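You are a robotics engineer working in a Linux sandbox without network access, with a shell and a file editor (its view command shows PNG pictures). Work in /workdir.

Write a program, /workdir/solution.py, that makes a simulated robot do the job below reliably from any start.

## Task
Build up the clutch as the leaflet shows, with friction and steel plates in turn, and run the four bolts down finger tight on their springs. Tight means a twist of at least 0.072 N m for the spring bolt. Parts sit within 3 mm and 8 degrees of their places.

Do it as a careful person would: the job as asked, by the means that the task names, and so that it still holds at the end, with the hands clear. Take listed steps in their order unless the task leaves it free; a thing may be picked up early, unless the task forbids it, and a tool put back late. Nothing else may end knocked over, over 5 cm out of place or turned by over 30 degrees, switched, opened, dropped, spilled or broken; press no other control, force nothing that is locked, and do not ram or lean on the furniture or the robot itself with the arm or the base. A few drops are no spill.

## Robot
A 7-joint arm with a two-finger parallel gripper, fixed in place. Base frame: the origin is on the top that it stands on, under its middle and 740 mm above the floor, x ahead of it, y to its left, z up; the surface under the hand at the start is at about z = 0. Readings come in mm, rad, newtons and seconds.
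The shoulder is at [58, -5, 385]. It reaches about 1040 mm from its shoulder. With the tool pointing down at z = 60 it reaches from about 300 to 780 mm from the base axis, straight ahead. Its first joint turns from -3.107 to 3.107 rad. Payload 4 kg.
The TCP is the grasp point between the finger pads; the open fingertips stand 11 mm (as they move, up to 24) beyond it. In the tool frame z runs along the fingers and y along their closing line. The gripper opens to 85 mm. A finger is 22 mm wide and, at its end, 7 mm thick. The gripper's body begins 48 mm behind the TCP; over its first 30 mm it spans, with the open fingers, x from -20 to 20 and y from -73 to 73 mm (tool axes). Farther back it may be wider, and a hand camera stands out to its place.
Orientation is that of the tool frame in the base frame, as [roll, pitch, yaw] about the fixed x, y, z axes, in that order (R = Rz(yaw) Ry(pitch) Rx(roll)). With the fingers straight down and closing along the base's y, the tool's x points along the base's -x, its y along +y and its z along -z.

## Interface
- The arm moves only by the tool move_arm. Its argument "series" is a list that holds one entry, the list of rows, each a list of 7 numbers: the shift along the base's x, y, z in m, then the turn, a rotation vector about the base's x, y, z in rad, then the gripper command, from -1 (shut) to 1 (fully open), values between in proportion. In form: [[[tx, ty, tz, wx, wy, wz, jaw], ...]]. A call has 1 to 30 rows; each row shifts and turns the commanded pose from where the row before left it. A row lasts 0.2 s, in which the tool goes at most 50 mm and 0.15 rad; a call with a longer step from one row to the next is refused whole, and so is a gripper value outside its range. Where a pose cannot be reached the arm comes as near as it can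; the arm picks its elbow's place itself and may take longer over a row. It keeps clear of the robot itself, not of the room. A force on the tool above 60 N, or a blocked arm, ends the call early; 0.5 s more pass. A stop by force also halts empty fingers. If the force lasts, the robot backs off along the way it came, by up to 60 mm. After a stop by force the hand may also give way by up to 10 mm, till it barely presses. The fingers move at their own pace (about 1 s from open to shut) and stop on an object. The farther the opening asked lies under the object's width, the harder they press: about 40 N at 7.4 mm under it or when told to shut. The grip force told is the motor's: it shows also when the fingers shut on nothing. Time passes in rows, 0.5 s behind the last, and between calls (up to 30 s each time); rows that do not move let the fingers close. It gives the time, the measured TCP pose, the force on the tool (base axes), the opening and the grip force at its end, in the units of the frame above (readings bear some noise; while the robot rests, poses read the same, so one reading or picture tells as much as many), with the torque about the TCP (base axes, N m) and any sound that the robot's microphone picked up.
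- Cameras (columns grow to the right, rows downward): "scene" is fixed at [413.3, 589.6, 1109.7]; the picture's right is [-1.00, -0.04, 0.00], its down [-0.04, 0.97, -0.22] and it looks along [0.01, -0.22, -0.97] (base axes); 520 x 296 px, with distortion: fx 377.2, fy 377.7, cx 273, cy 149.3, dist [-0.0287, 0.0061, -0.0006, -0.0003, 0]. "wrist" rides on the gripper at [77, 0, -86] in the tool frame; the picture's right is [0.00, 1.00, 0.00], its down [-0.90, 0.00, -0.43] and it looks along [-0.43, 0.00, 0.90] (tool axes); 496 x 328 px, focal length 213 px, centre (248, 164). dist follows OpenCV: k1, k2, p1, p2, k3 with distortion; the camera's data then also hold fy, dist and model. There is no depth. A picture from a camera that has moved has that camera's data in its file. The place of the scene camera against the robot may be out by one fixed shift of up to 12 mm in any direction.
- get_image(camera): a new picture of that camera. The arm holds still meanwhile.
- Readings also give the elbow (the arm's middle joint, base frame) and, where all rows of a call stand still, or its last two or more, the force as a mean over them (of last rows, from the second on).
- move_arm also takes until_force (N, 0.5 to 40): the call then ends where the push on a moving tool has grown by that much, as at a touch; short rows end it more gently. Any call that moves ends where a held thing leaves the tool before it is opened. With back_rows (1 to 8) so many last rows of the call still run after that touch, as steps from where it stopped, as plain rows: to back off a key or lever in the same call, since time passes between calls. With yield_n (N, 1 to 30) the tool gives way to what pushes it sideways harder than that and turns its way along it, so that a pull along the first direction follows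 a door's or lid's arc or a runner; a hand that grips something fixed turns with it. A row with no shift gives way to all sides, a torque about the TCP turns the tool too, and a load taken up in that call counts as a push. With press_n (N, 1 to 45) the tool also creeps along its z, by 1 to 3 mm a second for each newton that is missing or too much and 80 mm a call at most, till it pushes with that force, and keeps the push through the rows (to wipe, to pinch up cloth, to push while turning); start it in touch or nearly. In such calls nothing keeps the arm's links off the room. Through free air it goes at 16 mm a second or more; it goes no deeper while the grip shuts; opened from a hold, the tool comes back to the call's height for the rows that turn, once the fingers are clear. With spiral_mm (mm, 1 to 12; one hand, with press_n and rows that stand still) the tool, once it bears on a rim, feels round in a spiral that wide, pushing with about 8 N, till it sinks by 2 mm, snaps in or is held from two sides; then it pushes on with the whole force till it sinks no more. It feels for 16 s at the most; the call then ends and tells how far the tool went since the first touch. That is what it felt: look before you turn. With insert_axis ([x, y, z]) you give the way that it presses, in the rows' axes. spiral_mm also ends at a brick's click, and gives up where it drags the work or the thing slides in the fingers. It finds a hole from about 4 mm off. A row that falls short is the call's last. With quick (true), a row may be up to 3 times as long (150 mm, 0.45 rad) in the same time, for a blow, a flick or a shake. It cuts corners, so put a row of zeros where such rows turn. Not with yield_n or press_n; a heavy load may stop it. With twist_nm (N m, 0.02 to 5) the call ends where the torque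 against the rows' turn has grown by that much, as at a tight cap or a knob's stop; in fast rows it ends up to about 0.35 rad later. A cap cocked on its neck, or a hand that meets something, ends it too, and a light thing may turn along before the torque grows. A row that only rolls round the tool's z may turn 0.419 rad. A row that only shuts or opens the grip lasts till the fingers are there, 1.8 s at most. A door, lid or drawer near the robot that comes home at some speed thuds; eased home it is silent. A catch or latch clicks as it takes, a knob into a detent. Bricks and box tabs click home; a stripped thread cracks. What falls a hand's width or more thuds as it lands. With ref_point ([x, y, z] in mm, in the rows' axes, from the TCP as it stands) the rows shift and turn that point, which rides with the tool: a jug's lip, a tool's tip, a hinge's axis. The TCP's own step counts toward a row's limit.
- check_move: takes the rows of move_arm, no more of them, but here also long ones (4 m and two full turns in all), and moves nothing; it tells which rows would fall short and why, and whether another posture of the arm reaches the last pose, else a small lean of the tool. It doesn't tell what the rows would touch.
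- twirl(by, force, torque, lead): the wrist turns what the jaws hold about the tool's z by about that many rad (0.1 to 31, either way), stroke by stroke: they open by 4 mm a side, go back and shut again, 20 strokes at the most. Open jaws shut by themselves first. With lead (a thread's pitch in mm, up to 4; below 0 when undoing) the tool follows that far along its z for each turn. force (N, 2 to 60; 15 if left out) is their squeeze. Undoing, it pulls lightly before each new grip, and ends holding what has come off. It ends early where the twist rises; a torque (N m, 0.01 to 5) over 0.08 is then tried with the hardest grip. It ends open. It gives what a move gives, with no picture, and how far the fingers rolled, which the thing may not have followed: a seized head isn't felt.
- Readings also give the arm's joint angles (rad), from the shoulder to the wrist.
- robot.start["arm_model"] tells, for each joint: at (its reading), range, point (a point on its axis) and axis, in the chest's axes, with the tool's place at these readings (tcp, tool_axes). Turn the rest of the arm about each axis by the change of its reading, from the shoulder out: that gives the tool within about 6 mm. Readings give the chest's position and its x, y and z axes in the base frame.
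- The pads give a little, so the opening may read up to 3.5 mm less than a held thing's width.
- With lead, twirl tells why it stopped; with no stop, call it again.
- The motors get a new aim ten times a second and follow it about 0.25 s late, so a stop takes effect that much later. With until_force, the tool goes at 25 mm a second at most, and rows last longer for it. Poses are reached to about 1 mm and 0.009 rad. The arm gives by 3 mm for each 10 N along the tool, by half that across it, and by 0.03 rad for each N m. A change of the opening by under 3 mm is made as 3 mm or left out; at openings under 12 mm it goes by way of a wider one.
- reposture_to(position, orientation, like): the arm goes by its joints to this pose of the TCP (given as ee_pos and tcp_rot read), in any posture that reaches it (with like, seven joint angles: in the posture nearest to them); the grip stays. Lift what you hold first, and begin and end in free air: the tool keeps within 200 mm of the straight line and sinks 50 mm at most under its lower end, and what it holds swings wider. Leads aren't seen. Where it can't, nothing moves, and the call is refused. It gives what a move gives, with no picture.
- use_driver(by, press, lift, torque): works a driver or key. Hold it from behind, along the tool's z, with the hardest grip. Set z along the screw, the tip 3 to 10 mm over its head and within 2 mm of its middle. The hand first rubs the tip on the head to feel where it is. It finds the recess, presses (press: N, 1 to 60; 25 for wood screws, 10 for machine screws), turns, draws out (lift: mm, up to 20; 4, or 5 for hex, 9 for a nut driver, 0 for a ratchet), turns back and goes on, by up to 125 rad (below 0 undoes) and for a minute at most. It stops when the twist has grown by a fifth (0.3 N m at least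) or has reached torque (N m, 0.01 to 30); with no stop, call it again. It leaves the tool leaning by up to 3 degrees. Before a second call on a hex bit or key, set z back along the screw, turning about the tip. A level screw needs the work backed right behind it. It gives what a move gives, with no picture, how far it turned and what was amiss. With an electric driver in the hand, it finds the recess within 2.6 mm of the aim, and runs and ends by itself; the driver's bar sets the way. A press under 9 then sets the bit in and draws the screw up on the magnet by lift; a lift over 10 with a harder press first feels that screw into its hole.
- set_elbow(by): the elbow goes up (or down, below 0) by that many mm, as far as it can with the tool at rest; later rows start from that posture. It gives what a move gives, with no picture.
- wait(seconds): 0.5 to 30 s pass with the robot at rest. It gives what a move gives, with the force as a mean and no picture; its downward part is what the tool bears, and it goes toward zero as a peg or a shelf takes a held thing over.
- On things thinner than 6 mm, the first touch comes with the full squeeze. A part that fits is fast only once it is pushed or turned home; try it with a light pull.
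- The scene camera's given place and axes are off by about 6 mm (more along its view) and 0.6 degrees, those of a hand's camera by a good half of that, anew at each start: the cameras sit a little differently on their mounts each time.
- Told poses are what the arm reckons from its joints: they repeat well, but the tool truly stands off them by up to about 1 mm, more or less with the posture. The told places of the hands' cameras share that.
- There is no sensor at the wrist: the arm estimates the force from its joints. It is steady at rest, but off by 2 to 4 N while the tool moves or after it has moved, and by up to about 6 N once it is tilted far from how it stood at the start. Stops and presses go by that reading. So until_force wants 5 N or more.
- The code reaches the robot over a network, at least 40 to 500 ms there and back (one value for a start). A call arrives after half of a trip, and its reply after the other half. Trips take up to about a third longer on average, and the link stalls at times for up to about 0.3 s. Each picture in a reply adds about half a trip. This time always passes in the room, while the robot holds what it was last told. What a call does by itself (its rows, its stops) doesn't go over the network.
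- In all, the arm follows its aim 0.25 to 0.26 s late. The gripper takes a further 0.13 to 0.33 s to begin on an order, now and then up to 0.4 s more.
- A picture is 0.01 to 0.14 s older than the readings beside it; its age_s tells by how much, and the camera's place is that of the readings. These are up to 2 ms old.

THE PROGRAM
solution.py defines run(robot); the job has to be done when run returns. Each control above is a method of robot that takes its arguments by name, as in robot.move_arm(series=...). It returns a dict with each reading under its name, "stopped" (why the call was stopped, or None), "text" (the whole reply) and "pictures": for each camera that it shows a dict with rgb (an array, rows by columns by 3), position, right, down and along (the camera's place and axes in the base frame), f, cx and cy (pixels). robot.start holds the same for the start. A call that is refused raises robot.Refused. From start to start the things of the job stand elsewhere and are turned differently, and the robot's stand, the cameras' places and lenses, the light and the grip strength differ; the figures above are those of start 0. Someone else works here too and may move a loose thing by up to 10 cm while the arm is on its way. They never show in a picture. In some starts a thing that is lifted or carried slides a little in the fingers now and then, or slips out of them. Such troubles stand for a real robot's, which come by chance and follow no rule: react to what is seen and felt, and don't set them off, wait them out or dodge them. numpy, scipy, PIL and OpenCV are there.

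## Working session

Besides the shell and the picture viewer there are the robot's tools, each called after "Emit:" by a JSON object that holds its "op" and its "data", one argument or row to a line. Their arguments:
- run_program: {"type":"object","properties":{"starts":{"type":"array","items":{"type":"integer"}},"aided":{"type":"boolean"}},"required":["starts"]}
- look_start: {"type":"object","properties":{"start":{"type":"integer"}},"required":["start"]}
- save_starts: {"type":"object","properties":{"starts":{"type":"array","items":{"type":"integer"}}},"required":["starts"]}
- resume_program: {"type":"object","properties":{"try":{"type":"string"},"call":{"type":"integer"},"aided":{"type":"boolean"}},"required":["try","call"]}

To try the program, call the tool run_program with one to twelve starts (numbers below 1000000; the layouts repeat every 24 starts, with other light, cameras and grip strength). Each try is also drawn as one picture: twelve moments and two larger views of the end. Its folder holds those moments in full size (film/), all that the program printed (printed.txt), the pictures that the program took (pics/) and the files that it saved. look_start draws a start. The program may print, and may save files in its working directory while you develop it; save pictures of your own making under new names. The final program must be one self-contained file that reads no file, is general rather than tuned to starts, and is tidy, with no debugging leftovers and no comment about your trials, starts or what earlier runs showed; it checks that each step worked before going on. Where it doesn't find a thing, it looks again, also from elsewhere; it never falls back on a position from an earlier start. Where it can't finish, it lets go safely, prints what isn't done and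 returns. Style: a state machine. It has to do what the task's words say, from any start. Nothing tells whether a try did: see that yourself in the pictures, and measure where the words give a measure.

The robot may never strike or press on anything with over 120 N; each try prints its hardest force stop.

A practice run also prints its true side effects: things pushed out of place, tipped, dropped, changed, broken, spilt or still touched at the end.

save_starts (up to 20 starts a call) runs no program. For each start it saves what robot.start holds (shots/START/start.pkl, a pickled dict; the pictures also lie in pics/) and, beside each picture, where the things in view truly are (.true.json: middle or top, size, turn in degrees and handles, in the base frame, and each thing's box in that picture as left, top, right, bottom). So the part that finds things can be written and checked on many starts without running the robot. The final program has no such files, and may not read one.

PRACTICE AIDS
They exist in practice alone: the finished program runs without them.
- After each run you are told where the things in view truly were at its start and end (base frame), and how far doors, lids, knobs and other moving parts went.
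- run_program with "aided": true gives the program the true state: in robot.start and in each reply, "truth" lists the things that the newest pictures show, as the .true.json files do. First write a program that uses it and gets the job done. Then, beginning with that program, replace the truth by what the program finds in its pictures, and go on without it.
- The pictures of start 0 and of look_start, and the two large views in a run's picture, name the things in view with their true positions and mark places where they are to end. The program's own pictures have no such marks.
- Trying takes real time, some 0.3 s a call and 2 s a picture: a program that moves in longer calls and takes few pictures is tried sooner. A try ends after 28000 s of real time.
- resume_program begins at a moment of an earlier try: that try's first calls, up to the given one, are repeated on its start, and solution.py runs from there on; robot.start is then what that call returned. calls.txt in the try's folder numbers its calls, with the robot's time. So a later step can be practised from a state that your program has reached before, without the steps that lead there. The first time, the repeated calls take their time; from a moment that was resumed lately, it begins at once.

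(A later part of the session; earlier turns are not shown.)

View /workdir/v/a.png

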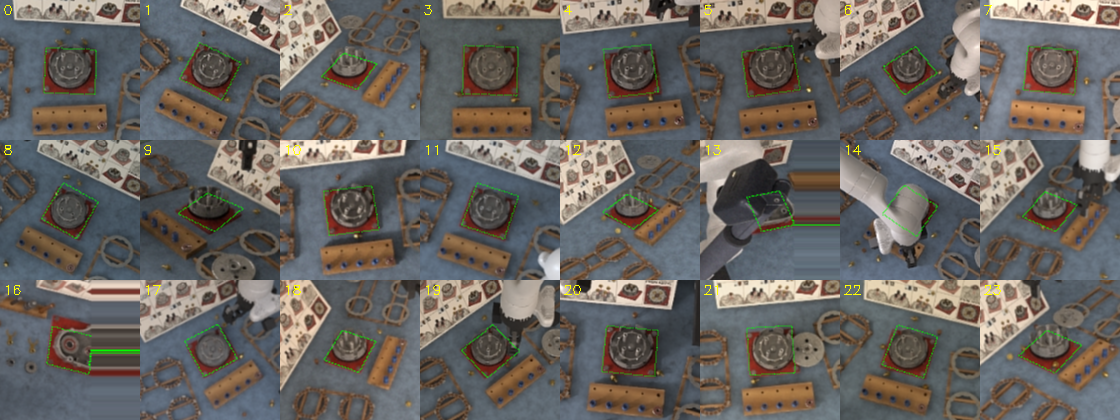

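```bash
cd /workdir && ls && wc -l src/*.py && cat build.py lib.py exp.py
```

```text
build.py
e1.py
e2.py
e3.py
exp.py
g1.pkl
g2.pkl
geo.py
lib.py
pics
runs
shots
solution.py
src
start0
t1.py
t2.py
t3.py
t4.py
t5.py
t6.py
util.py
v
  166 src/a_base.py
  270 src/b_arm.py
  253 src/c_vision.py
   67 src/d_shapes.py
   59 src/f_eyes.py
  815 total
import sys,glob
src=''.join(open(f).read() for f in sorted(glob.glob('/workdir/src/*.py')))
for extra in sys.argv[1:]: src+='\n'+open(extra).read()
open('/workdir/solution.py','w').write(src.rstrip()+'\n'); compile(src,'s','exec')
import glob,pickle,json,time
for _f in sorted(glob.glob('/workdir/src/*.py')): exec(compile(open(_f).read(),_f,'exec'))
from util import mont
def start(s): return pickle.load(open(f'/workdir/shots/{s}/start.pkl','rb'))
def show(pic,pts=None,sc=2,box=None,mask=False,col=(0,255,0)):
    im=pic.rgb.copy()
    if mask: im[...,0]+=60*(1-pic.free)
    im=cv2.resize(np.clip(im,0,255).astype(np.uint8)[...,::-1],None,fx=sc,fy=sc,interpolation=cv2.INTER_CUBIC)
    if pts is not None:
        uv=(pic.project(pts)+.5)*sc-.5
        for u,v in uv:
            if 0<=u<im.shape[1]-1 and 0<=v<im.shape[0]-1: im[int(round(v)),int(round(u))]=col; im[int(round(v)),int(round(u))+(sc>1)-(u>im.shape[1]-3)]=col
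        if box:
            m=np.median(uv,0).astype(int); im=cv2.getRectSubPix(im,(2*box,2*box),(float(m[0]),float(m[1])))
    return im
def lab(im,t): cv2.putText(im,str(t),(3,14),0,.45,(0,255,255),1); return im
import numpy as np, cv2, pickle, time
from scipy.spatial.transform import Rotation as Rot
def Rof(r): return Rot.from_euler('xyz',r['tcp_rot']).as_matrix()
def RV(v): return Rot.from_rotvec(v).as_matrix()
def down(yaw): return Rot.from_euler('xyz',[np.pi,0,np.pi+yaw]).as_matrix()
def U(a): return np.array([np.cos(a),np.sin(a),0])
class X:
    def __init__(s,robot):
        s.robot=robot; s.r=robot.start; s.jaw=1; s.log=[]
        if 'ee_pos' not in s.r: s.r=robot.wait(seconds=.5)
        s.jaw=-1 if s.r['grasp_force']>8 else min(1,s.r['grip_width']/42.5-1)
    def pr(s,tag=''):
        r=s.r; print(tag,r['time'],r['ee_pos'],r['tcp_rot'],'w',r['grip_width'],r['grasp_force'],'F',r['contact_force'],(r['stopped'] or '')[:40],{k:v for k,v in r.items() if k not in ('stopped','text','time','ee_pos','tcp_rot','contact_force','moment','grip_width','grasp_force','joint angles','elbow',"joints allow a turn about the tool's z of",'chest position','chest axes','truth','pictures') and not k.startswith('stopped') and not k.startswith('hardest')} or '')
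    def go(s,p,R=None,step=40,tag=None,**kw):
        R=Rof(s.r) if R is None else R
        p=np.array(p,float); d=p-s.r['ee_pos']; w=Rot.from_matrix(R@Rof(s.r).T).as_rotvec()
        n=int(max(1,np.ceil(np.linalg.norm(d)/step),np.ceil(np.linalg.norm(w)/.14)))
        rows=[[*(d/n/1000),*(w/n),s.jaw]]*n
        while rows:
            s.r=s.robot.move_arm(series=[rows[:30]],**kw); rows=rows[30:]
        e=s.r['ee_pos']-p
        if tag or np.abs(e).max()>2.5: s.pr((tag or 'OFF')+' err'+str(np.round(e,1)))
        return s.r
    def up(s,dz,**kw): return s.go(np.array(s.r['ee_pos'])+[0,0,dz],**kw)
    def grip(s,w,n=1):
        s.jaw=max(-1,min(1,w/42.5-1)); s.r=s.robot.move_arm(series=[[[0,0,0,0,0,0,s.jaw]]*n]); s.pr('grip%g'%w)
    def snap(s,name=None,cam='wrist',near=None):
        r=s.robot.get_image(camera=cam); s.log.append((s.r,r))
        if name:
            for t in r.get('truth',[]):
                if name in t['name'] and (near is None or np.hypot(t['centre'][0]-near[0],t['centre'][1]-near[1])<70): print('   T',t['name'],t['centre'],t['yaw'],t['tilt'])
        return r
    def truth(s,name,near):
        L=[t for t in s.log[-1][1]['truth'] if name in t['name']]
        return min(L,key=lambda t:np.hypot(t['centre'][0]-near[0],t['centre'][1]-near[1]))
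    def save(s): pickle.dump(s.log,open('log.pkl','wb'))
BK=np.array([389.8,230.1,0])
```

```bash
cd /workdir && cat src/a_base.py src/b_arm.py
```

```text
"""Builds up the clutch: seven plates, pressure plate, bearing, pin, springs and bolts.

The hand camera is calibrated on the clutch basket, every part is found by fitting its known
shape to pictures, and a state machine takes each part through find, pick, fit and check.
Lengths are in mm and angles in rad, in the robot's base frame unless said otherwise.
"""
import itertools
from dataclasses import dataclass, field

import cv2
import numpy as np
from scipy import ndimage, optimize
from scipy.spatial.transform import Rotation

PI = np.pi
UP = np.array([0.0, 0.0, 1.0])


class Trouble(Exception):
    """A step did not work; the state machine recovers and tries again."""


class NoWay(Trouble):
    """The arm cannot get there; nothing has moved."""


class Dropped(Trouble):
    """The held part has left the fingers."""


# ---------------------------------------------------------------------------------------------
# Geometry
# ---------------------------------------------------------------------------------------------

def vec(*values):
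    return np.array(values, float)


def unit(v):
    return v / (np.linalg.norm(v, axis=-1, keepdims=True) + 1e-12)


def wrap(angle, period=2 * PI):
    return (angle + period / 2) % period - period / 2


def heading(angle):
    return np.stack([np.cos(angle), np.sin(angle), np.zeros_like(angle, float)], -1)


def bearing_of(v):
    return np.arctan2(v[..., 1], v[..., 0])


def flat_distance(a, b):
    return np.linalg.norm((np.asarray(a)[..., :2] - np.asarray(b)[..., :2]), axis=-1)


def rot(rotvec):
    return Rotation.from_rotvec(rotvec).as_matrix()


def rotvec_of(matrix):
    return Rotation.from_matrix(matrix).as_rotvec()


def rot_z(angle):
    c, s = np.cos(angle), np.sin(angle)
    return np.array([[c, -s, 0], [s, c, 0], [0, 0, 1.0]])


def rot_y(angle):
    c, s = np.cos(angle), np.sin(angle)
    return np.array([[c, 0, s], [0, 1.0, 0], [-s, 0, c]])


def swing(a, b):
    """The shortest rotation that takes direction a to direction b."""
    axis = np.cross(a, b)
    if np.linalg.norm(axis) < 1e-9:
        return np.eye(3) if a @ b > 0 else rot(PI * unit(np.cross(a, [0.6, 0.8, 0.1])))
    return rot(unit(axis) * np.arctan2(np.linalg.norm(axis), a @ b))


def tool_down(yaw):
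    """Fingers straight down, with the hand camera looking toward the bearing yaw."""
    return rot_z(yaw) @ np.diag([-1.0, 1.0, -1.0])


@dataclass
class Pose:
    p: np.ndarray
    R: np.ndarray = field(default_factory=lambda: np.eye(3))

    def __call__(self, points):
        return np.asarray(points, float) @ self.R.T + self.p

    def __matmul__(self, other):
        return Pose(self(other.p), self.R @ other.R)

    def local(self, points):
        return (np.asarray(points, float) - self.p) @ self.R

    def shifted(self, by):
        return Pose(self.p + by, self.R)

    def turned(self, angle):
        """Turned about its own z."""
        return Pose(self.p, self.R @ rot_z(angle))

    @property
    def inverse(self):
        return Pose(-self.R.T @ self.p, self.R.T)

    @property
    def axis(self):
        return self.R[:, 2]

    @property
    def tilt(self):
        return float(np.arccos(np.clip(self.R[2, 2], -1, 1)))

    @property
    def yaw(self):
        return float(np.arctan2(self.R[1, 0] - self.R[0, 1], self.R[0, 0] + self.R[1, 1]))


def level(x, y, z=0.0, yaw=0.0):
    return Pose(vec(x, y, z), rot_z(yaw))


@dataclass
class Box:
    pose: Pose
    half: tuple

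    def distance(self, points):
        d = np.abs(self.pose.local(points)) - self.half
        return np.linalg.norm(np.maximum(d, 0), axis=-1) + np.minimum(d.max(-1), 0)


@dataclass
class Tube:
    """A cylinder about its pose's z, from low to high, hollow if it has a bore."""
    pose: Pose
    radius: float
    low: float
    high: float
    bore: float = -1e3

    def distance(self, points):
        q = self.pose.local(points)
        r = np.hypot(q[..., 0], q[..., 1])
        a = np.maximum(r - self.radius, self.bore - r)
        b = np.maximum(q[..., 2] - self.high, self.low - q[..., 2])
        return np.hypot(np.maximum(a, 0), np.maximum(b, 0)) + np.minimum(np.maximum(a, b), 0)


def clearance(solids, points, radii=0.0, table=True):
    """The least gap between balls and the solids, taken over the points' last axis."""
    gap = points[..., 2] if table else np.full(points.shape[:-1], 1e3)
    for solid in solids:
        gap = np.minimum(gap, solid.distance(points))
    return (gap - radii).min(-1)


# ---------------------------------------------------------------------------------------------
# The arm and its hand
# ---------------------------------------------------------------------------------------------

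SHOULDER = vec(60, 0, 385)
UPPER_ARM, FOREARM, WRIST = 420.8, 314.3, 309.5
JOINT_LOW = vec(-2.9, -2.1, -2.9, 0.28, -2.75, -1.88, -2.8)
JOINT_HIGH = vec(2.9, 2.1, 2.9, 2.42, 2.75, 1.88, 2.8)
STEP_MM, STEP_RAD = 1.0, np.radians(0.5)          # the arm takes its orders in these steps
STAND = [Box(level(15, 47, 82), (108, 176, 22)), Tube(level(15, 0), 112, 0, 70),
         Tube(level(60, 0), 50, 0, 300), Tube(level(-55, 172), 28, 0, 1200)]
BODY_BALLS = np.array(
    [(0, 0, -72, 33), (0, 0, -105, 42), (0, 0, -140, 44), (0, 0, -180, 44), (0, 0, -225, 46),
     (0, 0, -270, 48), (0, 0, -310, 54), (79, 0, -102, 23), (52, 0, -122, 18),
     (-42, 0, -95, 20), (-42, 0, -120, 20), (52, -28, -152, 28), (52, 28, -152, 28)], float)


def finger_reach(opening):
    """How far the fingertips stand beyond the TCP."""
    return float(np.interp(opening, [12, 25, 42, 64, 85], [24.2, 23.9, 22.1, 17.8, 11.0]))


def finger_points(opening):
    """Points on the skin of both fingers, in the tool frame."""
    tip = finger_reach(opening)
    points = []
    for back in (0, 1.5, 4, 7, 10, 14, 18, 22, 26, 30, 34, 38):
        thick = np.interp(back, [0, 9, 12, 38], [7, 7, 10.5, 14])
        wide = 11 if back > 2 else 10 if back else 8.5
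        points += [(x, side * (opening / 2 + y), tip - back) for x in np.linspace(-wide, wide, 7)
                   for y in (0, thick / 2, thick) for side in (-1, 1)]
    return np.array(points)


def hand_balls(opening):
    """Balls (x, y, z, radius) that cover the hand behind the finger pads."""
    root, half = finger_reach(opening) - 38, opening / 2
    links = [(x, side * y, z, 10) for x in (-8, 8) for side in (-1, 1) for y, z in
             ((half + 9, root - 4), (half + 21, root - 2), (half / 2 + 12, root - 22),
              (half / 2 + 34, root - 18), (half / 2 + 43, -50), (half / 3 + 30, -62))]
    return np.vstack([links, BODY_BALLS])


def posture(pose, swivel=0.0):
    """Both sets of joint angles that reach a pose with the elbow swung aside by swivel."""
    line = pose.p - WRIST * pose.axis - SHOULDER
    span = np.linalg.norm(line)
    if not 200 < span < UPPER_ARM + FOREARM - 1:
        return []
    along = line / span
    above = unit(UP - along * along[2])
    side = vec(along[1], -along[0], 0) / np.hypot(along[0], along[1])
    foot = (span ** 2 + UPPER_ARM ** 2 - FOREARM ** 2) / (2 * span)
    elbow = foot * along + np.sqrt(UPPER_ARM ** 2 - foot ** 2) * (
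        np.cos(swivel) * above + np.sin(swivel) * side)
    q1, q2 = np.arctan2(elbow[1], elbow[0]), np.arccos(elbow[2] / UPPER_ARM)
    frame = rot_z(q1) @ rot_y(q2)
    fore = (line - elbow) @ frame / FOREARM
    q3, q4 = -np.arctan2(fore[1], fore[0]), np.arccos(np.clip(fore[2], -1, 1))
    m = (frame @ rot_z(-q3) @ rot_y(q4)).T @ pose.R
    q5, q6 = -np.arctan2(m[1, 2], m[0, 2]), np.arccos(np.clip(m[2, 2], -1, 1))
    q7 = PI - np.arctan2(m[2, 1], -m[2, 0])
    return [wrap(vec(q1, q2, q3, q4, q5, q6, q7)),
            wrap(vec(q1, q2, q3, q4, q5 + PI, -q6, q7 + PI))]


def postures(pose):
    """Usable joint angles for a pose, each with a cost for how awkward it is, best first."""
    found = []
    for swivel in (0.0, -0.35, 0.35, -0.7, 0.7):
        for q in posture(pose, swivel):
            room = np.minimum(q - JOINT_LOW, JOINT_HIGH - q)
            if room.min() > 0:
                cost = (abs(swivel) + 0.1 * abs(q[4]) + 2 * max(0, 0.25 - abs(q[5]))
                        + 1.5 * np.maximum(0, vec(0.2, 0.2, 0.2, 0.12, 0.6, 0.2, 0.6) - room).sum())
                found.append((cost, q))
    return sorted(found, key=lambda item: item[0])


class Arm:
    """Moves the hand, keeps the latest readings and plans paths round known solids."""

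    def __init__(self, robot):
        self.robot = robot
        self.reading = robot.start
        self.jaw = min(1.0, self.opening / 42.5 - 1)
        self.load = None                     # balls that cover the held part, in the tool frame
        self.solids = lambda: STAND
        model = robot.start["arm_model"]
        chest = Pose(vec(*robot.start["chest position"]), np.array(robot.start["chest axes"]).T)
        self.rest = vec(*model["at"])
        self.pivots = chest(model["point"])
        self.axes = unit(np.array(model["axis"]) @ chest.R.T)
        self.rest_pose = self.pose

    @property
    def pose(self):
        return Pose(vec(*self.reading["ee_pos"]),
                    Rotation.from_euler("xyz", self.reading["tcp_rot"]).as_matrix())

    @property
    def joints(self):
        return vec(*self.reading["joint angles"])

    @property
    def opening(self):
        return float(self.reading["grip_width"])

    @property
    def force(self):
        return vec(*self.reading["contact_force"])

    @property
    def stopped(self):
        return self.reading["stopped"] or ""

    def call(self, control, **arguments):
        try:
            self.reading = getattr(self.robot, control)(**arguments)
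        except self.robot.Refused as refusal:
            raise Trouble(f"{control} was refused: {refusal}") from refusal
        if self.load is not None and "held thing left" in self.stopped:
            self.load = None
            raise Dropped("the part slipped out of the fingers")
        return self.reading

    # -- planning

    def forward(self, joints):
        """TCP places, tool axes, elbows and wrists for rows of joint angles."""
        R, t, marks = np.eye(3), np.zeros(3), []
        for k, (pivot, axis) in enumerate(zip(self.pivots, self.axes)):
            marks.append(R @ pivot + t)
            R = R @ rot(np.outer(joints[:, k] - self.rest[k], axis))
            t = marks[-1] - R @ pivot
        return R @ self.rest_pose.p + t, R @ self.rest_pose.R, marks[3], marks[5]

    def refine(self, q, pose):
        """Moves joint angles of the ideal arm onto the real one's for the same pose."""
        for _ in range(4):
            p, R, _, _ = self.forward(np.vstack([q, q + 1e-4 * np.eye(7)]))
            miss = np.hstack([p - pose.p, 300 * rotvec_of(R @ pose.R.T)])
            slope = (miss[1:] - miss[0]).T / 1e-4
            q = q - slope.T @ np.linalg.solve(slope @ slope.T + 100 * np.eye(6), miss[0])
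        return q

    def link_gap(self, joints, solids):
        _, _, elbow, wrist = self.forward(np.atleast_2d(joints))
        share = np.linspace(0, 1, 8)[:, None, None]
        balls = np.concatenate([elbow + share[:6] * (SHOULDER - elbow),
                                elbow + share * (wrist - elbow)])
        return clearance(solids, balls.reshape(-1, 3), 52.0)

    def path_gap(self, start, end, solids):
        """The least gap to the solids on the straight way between two sets of joint angles."""
        path = np.linspace(start, end, 3 + int(np.abs(end - start).max() / 0.04))[1:]
        p, R, _, _ = self.forward(path)
        tip, half = finger_reach(self.opening), self.opening / 2
        balls = [hand_balls(self.opening),
                 [(0, side * (half + 4), tip - back, 13) for side in (-1, 1) for back in (7, 25)]]
        balls = np.vstack(balls + ([] if self.load is None else [self.load]))
        points = p[:, None] + np.einsum("nij,kj->nki", R, balls[:, :3])
        return min(clearance(solids, points, balls[:, 3]).min(), self.link_gap(path, solids))

    def choose(self, pose, solids, near):
        """The cost and joint angles of the best posture for a pose, or None."""
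        ranked = sorted(((cost + 0.12 * np.abs(q - near).max(), q) for cost, q in postures(pose)),
                        key=lambda item: item[0])
        return next(((cost, q) for cost, q in ranked if self.link_gap(q, solids) > 12), None)

    def raised(self, pose, height, solids, near):
        """A pose and its joint angles above the given one, drawn in or out to be in reach."""
        outward = unit((pose.p - SHOULDER) * [1, 1, 0])
        for shift in (0, -50, 50, -100, 100, -180):
            via = pose.shifted(UP * max(0, height - pose.p[2]) + shift * outward)
            options = [q for _, q in postures(via) if self.link_gap(q, solids) > 12]
            if options:
                q = min(options, key=lambda q: np.abs(q - near).sum())
                return via, self.refine(q, via)
        return None

    def routes(self, pose, goal, solids):
        """Lists of (pose, joint angles) that lead to a pose, the more direct ones first."""
        end = (pose, goal)
        yield [end]
        for height in (190, 260, 340, 420):
            first = self.raised(self.pose, height, solids, self.joints)
            last = self.raised(pose, height, solids, goal)
            if first and last:
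                middle = (first[1] + last[1]) / 2
                p, R, _, _ = self.forward(middle[None])
                between = self.raised(Pose(p[0], R[0]), height, solids, middle)
                yield from ([last, end], [first, end], [first, last, end])
                if between:
                    yield [first, between, last, end]

    # -- moving

    def travel(self, pose):
        """Goes to a pose in free air by the joints, clear of all that is known."""
        solids = self.solids()
        best = self.choose(pose, solids, self.joints)
        if best is None:
            raise NoWay("a pose is out of reach")
        goal = self.refine(best[1], pose)
        needed = min(22.0, *(self.path_gap(q, q, solids) - 4 for q in (self.joints, goal)))
        for route in self.routes(pose, goal, solids):
            marks = [self.joints] + [q for _, q in route]
            if all(self.path_gap(a, b, solids) > needed for a, b in zip(marks, marks[1:])):
                for a, b in zip(marks, marks[1:]):
                    self.follow(a, b, pose if b is goal else None)
                return
        raise NoWay("no clear way to a pose")

    def follow(self, start, end, pose):
        """Runs the joints from start to end, in pieces that keep the tool near a straight line."""
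        p, R, _, _ = self.forward(np.linspace(start, end, 9))
        chord = np.linspace(p[0], p[-1], 9)
        if (np.linalg.norm(p - chord, axis=1).max() > 150
                or p[:, 2].min() < min(p[0, 2], p[-1, 2]) - 35):
            self.follow(start, (start + end) / 2, None)
            self.follow((start + end) / 2, end, pose)
            return
        pose = pose or Pose(p[-1], R[-1])
        self.call("reposture_to", position=pose.p.tolist(), like=end.tolist(),
                  orientation=Rotation.from_matrix(pose.R).as_euler("xyz").tolist())
        if self.stopped or np.linalg.norm(self.pose.p - pose.p) > 15:
            raise Trouble(f"the arm did not arrive: {self.stopped}")

    def rows_to(self, pose, pace):
        """Rows of whole steps along the straight line to a pose, pace mm each at most."""
        shift, turn = pose.p - self.pose.p, rotvec_of(pose.R @ self.pose.R.T)
        count = int(np.ceil(max(1, np.linalg.norm(shift) / pace, np.linalg.norm(turn) / 0.13)))
        steps = np.r_[[STEP_MM] * 3, [STEP_RAD] * 3]
        marks = np.round(np.outer(np.arange(count + 1) / count, np.r_[shift, turn]) / steps) * steps
        return [[*(row[:3] / 1000), *row[3:], self.jaw] for row in np.diff(marks, axis=0)]

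    def line(self, pose, pace=35.0, touch=None):
        """Goes straight to a pose. With touch it stops at that force and tells if it did."""
        rows = self.rows_to(pose, pace)
        extra = {} if touch is None else {"until_force": touch}
        for k in range(0, len(rows), 30):
            self.call("move_arm", series=[rows[k:k + 30]], **extra)
            if self.stopped:
                if touch is None:
                    raise Trouble(f"a move was stopped: {self.stopped}")
                return True
        if np.linalg.norm(self.pose.p - pose.p) > 8:
            raise Trouble("a move fell short")
        return False

    def settle(self, pose, pace=35.0):
        """Goes straight to a pose and trims the last step off the error."""
        for _ in range(3):
            rows = self.rows_to(pose, pace)
            self.call("move_arm", series=[rows + [[0, 0, 0, 0, 0, 0, self.jaw]]])
            if self.stopped:
                raise Trouble(f"a move was stopped: {self.stopped}")
            if (np.abs(self.pose.p - pose.p).max() < 0.7 * STEP_MM
                    and np.abs(rotvec_of(pose.R @ self.pose.R.T)).max() < 0.8 * STEP_RAD):
                return

    def lift(self, height, pace=35.0):
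        self.line(self.pose.shifted(UP * height), pace)

    def set_jaws(self, opening):
        self.jaw = float(np.clip(opening / 42.5 - 1, -1, 1))
        self.call("move_arm", series=[[[0, 0, 0, 0, 0, 0, self.jaw]]])
```

```bash
cd /workdir && cat src/c_vision.py src/d_shapes.py src/f_eyes.py
```

```text
# ---------------------------------------------------------------------------------------------
# Pictures and the fitting of outlines
# ---------------------------------------------------------------------------------------------

NO_SHIFT = Pose(np.zeros(3))
CAMERA_ON_TOOL = Pose(vec(77, 0, -86), np.array([[0, -0.902, -0.432], [1, 0, 0], [0, -0.432, 0.902]]))


def ramp(values, low, high):
    return np.clip((values - low) / (high - low), 0, 1).astype(np.float32)


def sample(image, uv):
    """Bilinear samples of an image; zero outside it."""
    flat = np.clip(uv.reshape(-1, 2), -1e4, 1e4).astype(np.float32)
    count = len(flat)
    flat = np.resize(flat, (-(-count // 512), 512, 2))
    values = cv2.remap(image, flat, None, cv2.INTER_LINEAR)
    return values.reshape(-1, *image.shape[2:])[:count].reshape(uv.shape[:-1] + image.shape[2:])


class Picture:
    """A picture with its camera. Those of the hand camera know the tool's pose and opening."""

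    def __init__(self, data, mount=NO_SHIFT, tool=None, opening=None, mat=None):
        self.rgb = np.asarray(data["rgb"], np.float32)
        u, _, vt = np.linalg.svd(np.stack([data["right"], data["down"], data["along"]], 1))
        self.told = Pose(vec(*data["position"]), u @ vt)
        self.camera = self.told @ mount
        self.focal = vec(data["f"], data.get("fy", data["f"]))
        self.centre = vec(data["cx"], data["cy"])
        self.dist = vec(*data["dist"]) if data.get("dist") is not None else np.zeros(5)
        self.tool, self.opening = tool, opening
        self.smooth = cv2.GaussianBlur(self.rgb, (0, 0), 0.6)
        self.free = np.ones(self.rgb.shape[:2], np.float32)
        self.free[:2], self.free[-2:], self.free[:, :2], self.free[:, -2:] = 0, 0, 0, 0
        if tool is not None:
            self.mask_hand()
        self.set_mat(vec(100, 100, 100) if mat is None else mat)

    def set_mat(self, mat):
        """Colours are judged as log ratios to the colour of the bench mat."""
        tone = np.log((self.smooth + 6) / (mat + 6)).astype(np.float32)
        self.red = tone[..., 0] - tone[..., 1]
        self.yellow = tone[..., 1] - tone[..., 2]
        self.warm = tone[..., 0] - tone[..., 2]
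        self.bright = tone[..., 1]

    def mask_hand(self):
        fingers, links = finger_points(self.opening), hand_balls(self.opening)[:-len(BODY_BALLS)]
        links = (links[:, None, :3] + 10 * np.vstack([np.eye(3), -np.eye(3)])).reshape(-1, 3)
        hand = np.zeros(self.free.shape, np.uint8)
        for points, side in itertools.product((fingers, links), (-1, 1)):
            self.fill(hand, self.tool(points[side * points[:, 1] >= 0]))
        self.fill(hand, self.tool(list(itertools.product((-20, 20), (-40, 40), (-48, -60)))))
        self.free[cv2.dilate(hand, np.ones((3, 3))) > 0] = 0

    def fill(self, mask, points, value=1):
        """Paints the convex hull of some points into a mask."""
        uv = self.project(points)
        uv = np.round(16 * uv[np.abs(uv).max(1) < 5e3]).astype(np.int32)
        if len(uv) > 2:
            cv2.fillConvexPoly(mask, cv2.convexHull(uv), value, shift=4)

    def project(self, points):
        q = self.camera.local(points)
        xy = q[..., :2] / np.maximum(q[..., 2:], 1e-3)
        if self.dist.any():
            k1, k2, p1, p2, k3 = self.dist
            x, y = xy[..., 0], xy[..., 1]
            r2 = np.minimum(x * x + y * y, 2.5)
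            gain = 1 + r2 * (k1 + r2 * (k2 + r2 * k3))
            xy = np.stack([x * gain + 2 * p1 * x * y + p2 * (r2 + 2 * x * x),
                           y * gain + p1 * (r2 + 2 * y * y) + 2 * p2 * x * y], -1)
        return self.centre + self.focal * xy

    def at(self, image, points):
        return sample(image, self.project(points))

    def sees(self, points, solids=()):
        """Which points are in the picture and hidden by neither the hand nor the solids."""
        points = np.asarray(points, float)
        seen = self.at(self.free, points) > 0.99
        if solids:
            steps = np.r_[1.5:30:2.0, 30:130:5.0][:, None]
            way = points[..., None, :] + steps * unit(self.camera.p - points)[..., None, :]
            seen &= clearance(solids, way, table=False) > -0.3
        return seen

    def find_edges(self, points, tangents, reach):
        """For points of an outline: picture normals, the offsets of the nearest edges, validity."""
        uv = self.project(points)
        along = unit(self.project(points + 0.1 * tangents) - uv)
        normal = np.stack([-along[:, 1], along[:, 0]], 1)
        offsets = np.arange(-reach - 0.5, reach + 0.51, 0.25)
        profile = sample(self.smooth, uv[:, None] + offsets[:, None] * normal[:, None])
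        slope = np.linalg.norm(profile[:, 4:] - profile[:, :-4], axis=-1)
        offsets = offsets[2:-2]
        best = (slope * np.exp(-0.5 * (offsets / reach) ** 2)).argmax(1)
        peak = slope[np.arange(len(best)), best]
        near = np.abs(offsets - offsets[best][:, None]) <= 1
        weight = np.maximum(slope - 0.6 * peak[:, None], 0) * near
        offset = (weight * offsets).sum(1) / (weight.sum(1) + 1e-9)
        return normal, offset, (best > 0) & (best < len(offsets) - 1) & (peak > 6)

    def edge_strength(self, points, tangents):
        """How plainly an edge runs through each point along its tangent, from 0 to 1."""
        uv = self.project(points)
        along = 0.7 * unit(self.project(points + 0.1 * tangents) - uv)
        across = np.stack([-along[..., 1], along[..., 0]], -1)
        slopes = [np.linalg.norm(sample(self.smooth, uv + d) - sample(self.smooth, uv - d), axis=-1)
                  for d in (across, along)]
        slope = np.maximum(slopes[0] - slopes[1], 0)
        return slope / (slope + 15) * (sample(self.free, uv) > 0.99)


class Grid:
    """A level square of cells onto which pictures are laid."""

    def __init__(self, centre, half, cell, height):
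        self.cell = cell
        ticks = np.arange(-int(half / cell), int(half / cell) + 1) * cell
        x, y = np.meshgrid(centre[0] + ticks, centre[1] + ticks)
        self.points = np.stack([x, y, np.full_like(x, height)], -1)

    def mosaic(self, pictures, feature):
        """A feature of the pictures on the grid, nearer cameras counting more, and where seen."""
        total, weight = 0.0, 0.0
        for picture in pictures:
            uv = picture.project(self.points)
            span = np.linalg.norm(self.points - picture.camera.p, axis=-1)
            share = (sample(picture.free, uv) > 0.99) * (300 / span) ** 10
            total, weight = total + share * sample(feature(picture), uv), weight + share
        return (total / (weight + 1e-12)).astype(np.float32), weight > 0

    def matches(self, image, template, radius, yaws, count, apart):
        """The best places of a template as (score, level pose).

        The template maps x and y to a list of (region, weight); the score is the weighted sum of
        the image's means over the regions.
        """
        ticks = np.arange(-int(radius / self.cell), int(radius / self.cell) + 1) * self.cell
        x, y = np.meshgrid(ticks, ticks)
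        best, turn = np.full(image.shape, -9.0), np.zeros(image.shape)
        for yaw in yaws:
            c, s = np.cos(yaw), np.sin(yaw)
            kernel = sum(weight * region / region.sum()
                         for region, weight in template(c * x + s * y, c * y - s * x))
            score = cv2.filter2D(image, -1, kernel.astype(np.float32),
                                 borderType=cv2.BORDER_CONSTANT)
            turn[score > best] = yaw
            best = np.maximum(best, score)
        found = []
        for _ in range(count):
            k = np.unravel_index(best.argmax(), best.shape)
            found.append((float(best[k]), level(*self.points[k], turn[k])))
            best[flat_distance(self.points, self.points[k]) < apart] = -9
        return found


@dataclass
class Outline:
    """Edge points of a shape. Where the wall under an edge faces the camera, its foot counts."""
    points: np.ndarray
    tangents: np.ndarray
    walls: np.ndarray                        # outward normals times the wall's height

    def __add__(self, other):
        return Outline(np.vstack([self.points, other.points]),
                       np.vstack([self.tangents, other.tangents]),
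                       np.vstack([self.walls, other.walls]))

    def moved(self, pose):
        return Outline(pose(self.points), self.tangents @ pose.R.T, self.walls @ pose.R.T)

    def repeated(self, count):
        copies = [self.moved(level(0, 0, 0, 2 * PI * k / count)) for k in range(count)]
        return sum(copies[1:], copies[0])

    def seen_from(self, pose, eye):
        """The points and tangents in the base frame, and how far each can be trusted."""
        sight = unit(pose.local(eye) - self.points)
        facing = (self.walls * sight).sum(1)
        points = self.points - np.outer((facing > 0) * np.linalg.norm(self.walls, axis=1), UP)
        return pose(points), self.tangents @ pose.R.T, np.where(facing > 0.3, 0.4, 1.0)


def arc(radius, z, count, start=0.0, end=2 * PI, wall=0.0, centre=(0, 0)):
    """Edge points on a circle; wall is the height under it, below zero for a bore."""
    angles = start + (end - start) * (np.arange(count) + 0.5) / count
    return Outline(radius * heading(angles) + [*centre, z], heading(angles + PI / 2),
                   wall * heading(angles))


def stroke(start, end, count, wall=0.0):
    """Edge points on a level line whose wall is on its right."""
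    start, end = vec(*start), vec(*end)
    along = np.tile(unit(end - start), (count, 1))
    points = start + np.outer((np.arange(count) + 0.5) / count, end - start)
    return Outline(points, along, wall * np.cross(along, UP))


def rectangle(half_x, half_y, z, count, wall=0.0):
    sides = (stroke((half_x, -half_y, z), (half_x, half_y, z), count, wall)
             + stroke((half_x, half_y, z), (-half_x, half_y, z), count, wall))
    return sides.repeated(2)


def fit_outline(pictures, outline, pose, spread, reaches, hiders=lambda pose: (), mount=None):
    """Moves an outline onto the edges in the pictures; returns its pose and the share that fits.

    spread tells how far the pose may be off: three shifts and three turns, in base axes.
    With a mount, the hand camera's error is fitted too, and returned as a third value.
    """
    first, share = pose, 0.0
    prior = 1 / np.r_[spread, [] if mount is None else [5, 5, 8, 0.012, 0.012, 0.012]]
    for reach in reaches:
        rows, misses, weights, looked = [], [], [], 0
        for picture in pictures:
            points, tangents, trust = outline.seen_from(pose, picture.camera.p)
            seen = picture.sees(points, hiders(pose))
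            if seen.sum() < 3:
                continue
            looked += seen.sum()
            normal, offset, valid = picture.find_edges(points[seen], tangents[seen], reach)
            points, normal = points[seen][valid], normal[valid] * picture.focal
            q = picture.camera.local(points)
            pull = np.c_[normal, -(normal * q[:, :2]).sum(1) / q[:, 2]] / q[:, 2:]
            push = pull @ picture.camera.R.T
            columns = [push, np.cross(points - pose.p, push)]
            rows.append(np.hstack(columns + ([] if mount is None else [-pull, -np.cross(q, pull)])))
            misses.append(offset[valid])
            weights.append(trust[seen][valid])
        if not looked:
            break
        rows, misses, weights = np.vstack(rows), np.concatenate(misses), np.concatenate(weights)
        drift = np.r_[pose.p - first.p, rotvec_of(pose.R @ first.R.T)]
        if mount is not None:
            drift = np.r_[drift, mount.p, rotvec_of(mount.R)]
        step = np.zeros(len(prior))
        for scale in (0.6 * reach, 0.4 * reach, 0.25 * reach, 0.25 * reach):
            w = weights / (1 + ((misses - rows @ step) / scale) ** 2) ** 2
            step = np.linalg.solve((rows.T * w) @ rows + np.diag(prior ** 2),
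                                   (rows.T * w) @ misses - prior ** 2 * drift)
        pose = Pose(pose.p + step[:3], rot(step[3:6]) @ pose.R)
        share = float((np.abs(misses - rows @ step) < 0.7).sum() / looked)
        if mount is not None:
            mount = mount @ Pose(step[6:9], rot(step[9:]))
            for picture in pictures:
                picture.camera = picture.told @ mount
    return (pose, share) if mount is None else (pose, share, mount)


# ---------------------------------------------------------------------------------------------
# The fixed things: basket, leaflet, spring block and plate rests
# ---------------------------------------------------------------------------------------------

BASE_HALF, BASE_TOP = (78.0, 72.0), 7.0
FLANGE_TOP, HUB_TOP, RIM_TOP, POST_TOP = 41.8, 57.7, 67.0, 85.9
POSTS = [vec(x * 19.85, y * 19.85, POST_TOP) for x, y in ((1, 1), (-1, -1), (-1, 1), (1, -1))]
POST_HOLES = arc(3.06, POST_TOP, 16, centre=POSTS[0][:2]).repeated(4)
BASE_OUTLINE = rectangle(*BASE_HALF, BASE_TOP, 24, wall=BASE_TOP)
RIM_OUTLINE = (arc(58.9, RIM_TOP, 5, 0.2, PI / 4 - 0.2)
               + arc(61.5, RIM_TOP, 5, 0.2, PI / 4 - 0.2)).repeated(8)
BASKET_OUTLINE = (POST_HOLES + BASE_OUTLINE + RIM_OUTLINE + arc(37.9, HUB_TOP, 40)
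                  + arc(6.7, 52.3, 16))
LEVEL = (1e-3, 1e-5, 1e-5)                   # spread of height and tilt for things that lie level


def basket_hiders(pose):
    return [Tube(pose, 74, 9, 20), Tube(pose, 61, 0, RIM_TOP - 1, 59),
            Tube(pose, 41, 0, HUB_TOP - 1, 38.5)] + [
        Tube(pose @ level(*post[:2]), 5.5, 0, POST_TOP - 1) for post in POSTS]


def basket_template(x, y):
    inside = (np.abs(x) < BASE_HALF[0]) & (np.abs(y) < BASE_HALF[1])
    around = (np.abs(x) < BASE_HALF[0] + 15) & (np.abs(y) < BASE_HALF[1] + 15)
    r = np.hypot(x, y)
    return [(inside & (r > 77), 1.0), (around & ~inside, -1.5), (r < 50, -1.0)]


def redness(picture):
    return ramp(picture.red, 0.7, 0.95)


def spot_baskets(picture):
    """Rough poses of what may be the basket on its red base, the likeliest first."""
    grid = Grid((100, 0), 800, 4.0, BASE_TOP)
    red, _ = grid.mosaic([picture], redness)
    found = grid.matches(red, basket_template, 130, np.radians(np.arange(0, 180, 6)), 6, 120)
    ranked = []
    for score, pose in found:
        around = pose(125 * heading(np.linspace(0, 2 * PI, 60)))
        on_mat = (picture.at(picture.warm, around) < -0.05).mean()
        if score > 0.08 and 250 < flat_distance(pose.p, SHOULDER) < 700:
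            ranked.append((score * (0.2 + on_mat), level(*pose.p[:2], 0, pose.yaw)))
    return [pose for _, pose in sorted(ranked, key=lambda item: -item[0])]


def locate_basket(picture, near):
    """The basket's pose in a picture from above, or None."""
    grid = Grid(near, 220, 2.0, BASE_TOP)
    red, _ = grid.mosaic([picture], redness)
    score, rough = grid.matches(red, basket_template, 130, np.radians(np.arange(0, 180, 3)), 1, 1)[0]
    fits = [fit_outline([picture], BASE_OUTLINE, level(*rough.p[:2], 0, rough.yaw + turn),
                        (10, 10, 8, *LEVEL[1:], 0.1), (4, 3, 2, 1.5), basket_hiders)
            for turn in (0, PI / 2)]
    pose, share = max(fits, key=lambda fit: fit[1])
    return level(*pose.p[:2], 0, pose.yaw) if score > 0.3 and share > 0.45 else None


def mat_colour(picture, basket):
    """The colour of the bench mat: the middle of the bluer half of what lies round the basket."""
    points = Grid(basket.p, 260, 6.0, 0).points.reshape(-1, 3)
    colours = picture.at(picture.smooth, points[picture.sees(points)])
    blue = np.log((colours[:, 2] + 6) / (colours[:, 0] + 6))
    return np.median(colours[blue > np.median(blue)], axis=0)


# ---------------------------------------------------------------------------------------------
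# Looking
# ---------------------------------------------------------------------------------------------

class Eyes:
    """Aims the hand camera and takes pictures."""

    def __init__(self, arm):
        self.arm = arm
        self.mount = NO_SHIFT                # where the hand camera is, from where it is told to be
        self.mat = None

    def scene(self):
        return Picture(self.arm.robot.get_image(camera="scene")["pictures"]["scene"])

    def snap(self):
        data = self.arm.robot.get_image(camera="wrist")["pictures"]["wrist"]
        picture = Picture(data, self.mount, self.arm.pose, self.arm.opening, self.mat)
        return picture

    @staticmethod
    def aim(target, distance, yaw, slant, row=-0.12):
        """The tool's pose for a view toward yaw, slant off the vertical, target above the middle."""
        R = rot_z(yaw) @ rot_y(0.447 - slant + row) @ tool_down(0)
        sight = heading(yaw) * np.sin(slant) - UP * np.cos(slant)
        return Pose(target - distance * sight - R @ CAMERA_ON_TOOL.p, R)

    def look(self, target, distance, slant=0.2, yaw=None, hiders=()):
        """Takes a picture of a place, from as near to the wished view as the arm can get."""
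        arm, solids, views = self.arm, self.arm.solids(), []
        yaws = np.arange(16) * PI / 8 + (yaw or 0.0)
        for way, lean, span in itertools.product(yaws, (-0.3, -0.1, 0.1, 0.3, 0.5, 0.7, 0.9),
                                                 (1.0, 1.25)):
            pose = self.aim(target, span * distance, way, lean)
            cost = 1.5 * abs(abs(lean) - slant) + 0.3 * (lean < 0) + 3 * (span - 1)
            cost += 0 if yaw is None else abs(wrap(way - yaw))
            cost += 0.1 * np.linalg.norm(rotvec_of(pose.R @ arm.pose.R.T))
            views.append((cost, pose))
        balls = np.vstack([hand_balls(arm.opening), np.c_[finger_points(arm.opening)[::9],
                                                         np.zeros(56)]])
        ranked = []
        for cost, pose in sorted(views, key=lambda view: view[0]):
            if len(ranked) >= 3 and cost > min(item[0] for item in ranked):
                break
            if clearance(solids, pose(balls[:, :3]), balls[:, 3]) < 14:
                continue
            way = np.linspace(target, pose(CAMERA_ON_TOOL.p), 30)[3:]
            best = arm.choose(pose, solids, arm.joints)
            if best and clearance(list(hiders) + STAND, way, table=False) > 8:
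                ranked.append((cost + 0.5 * best[0], pose))
        for _, pose in sorted(ranked, key=lambda item: item[0])[:3]:
            try:
                arm.travel(pose)
            except NoWay:
                continue
            return self.snap()
        raise NoWay("no view of a place")
```

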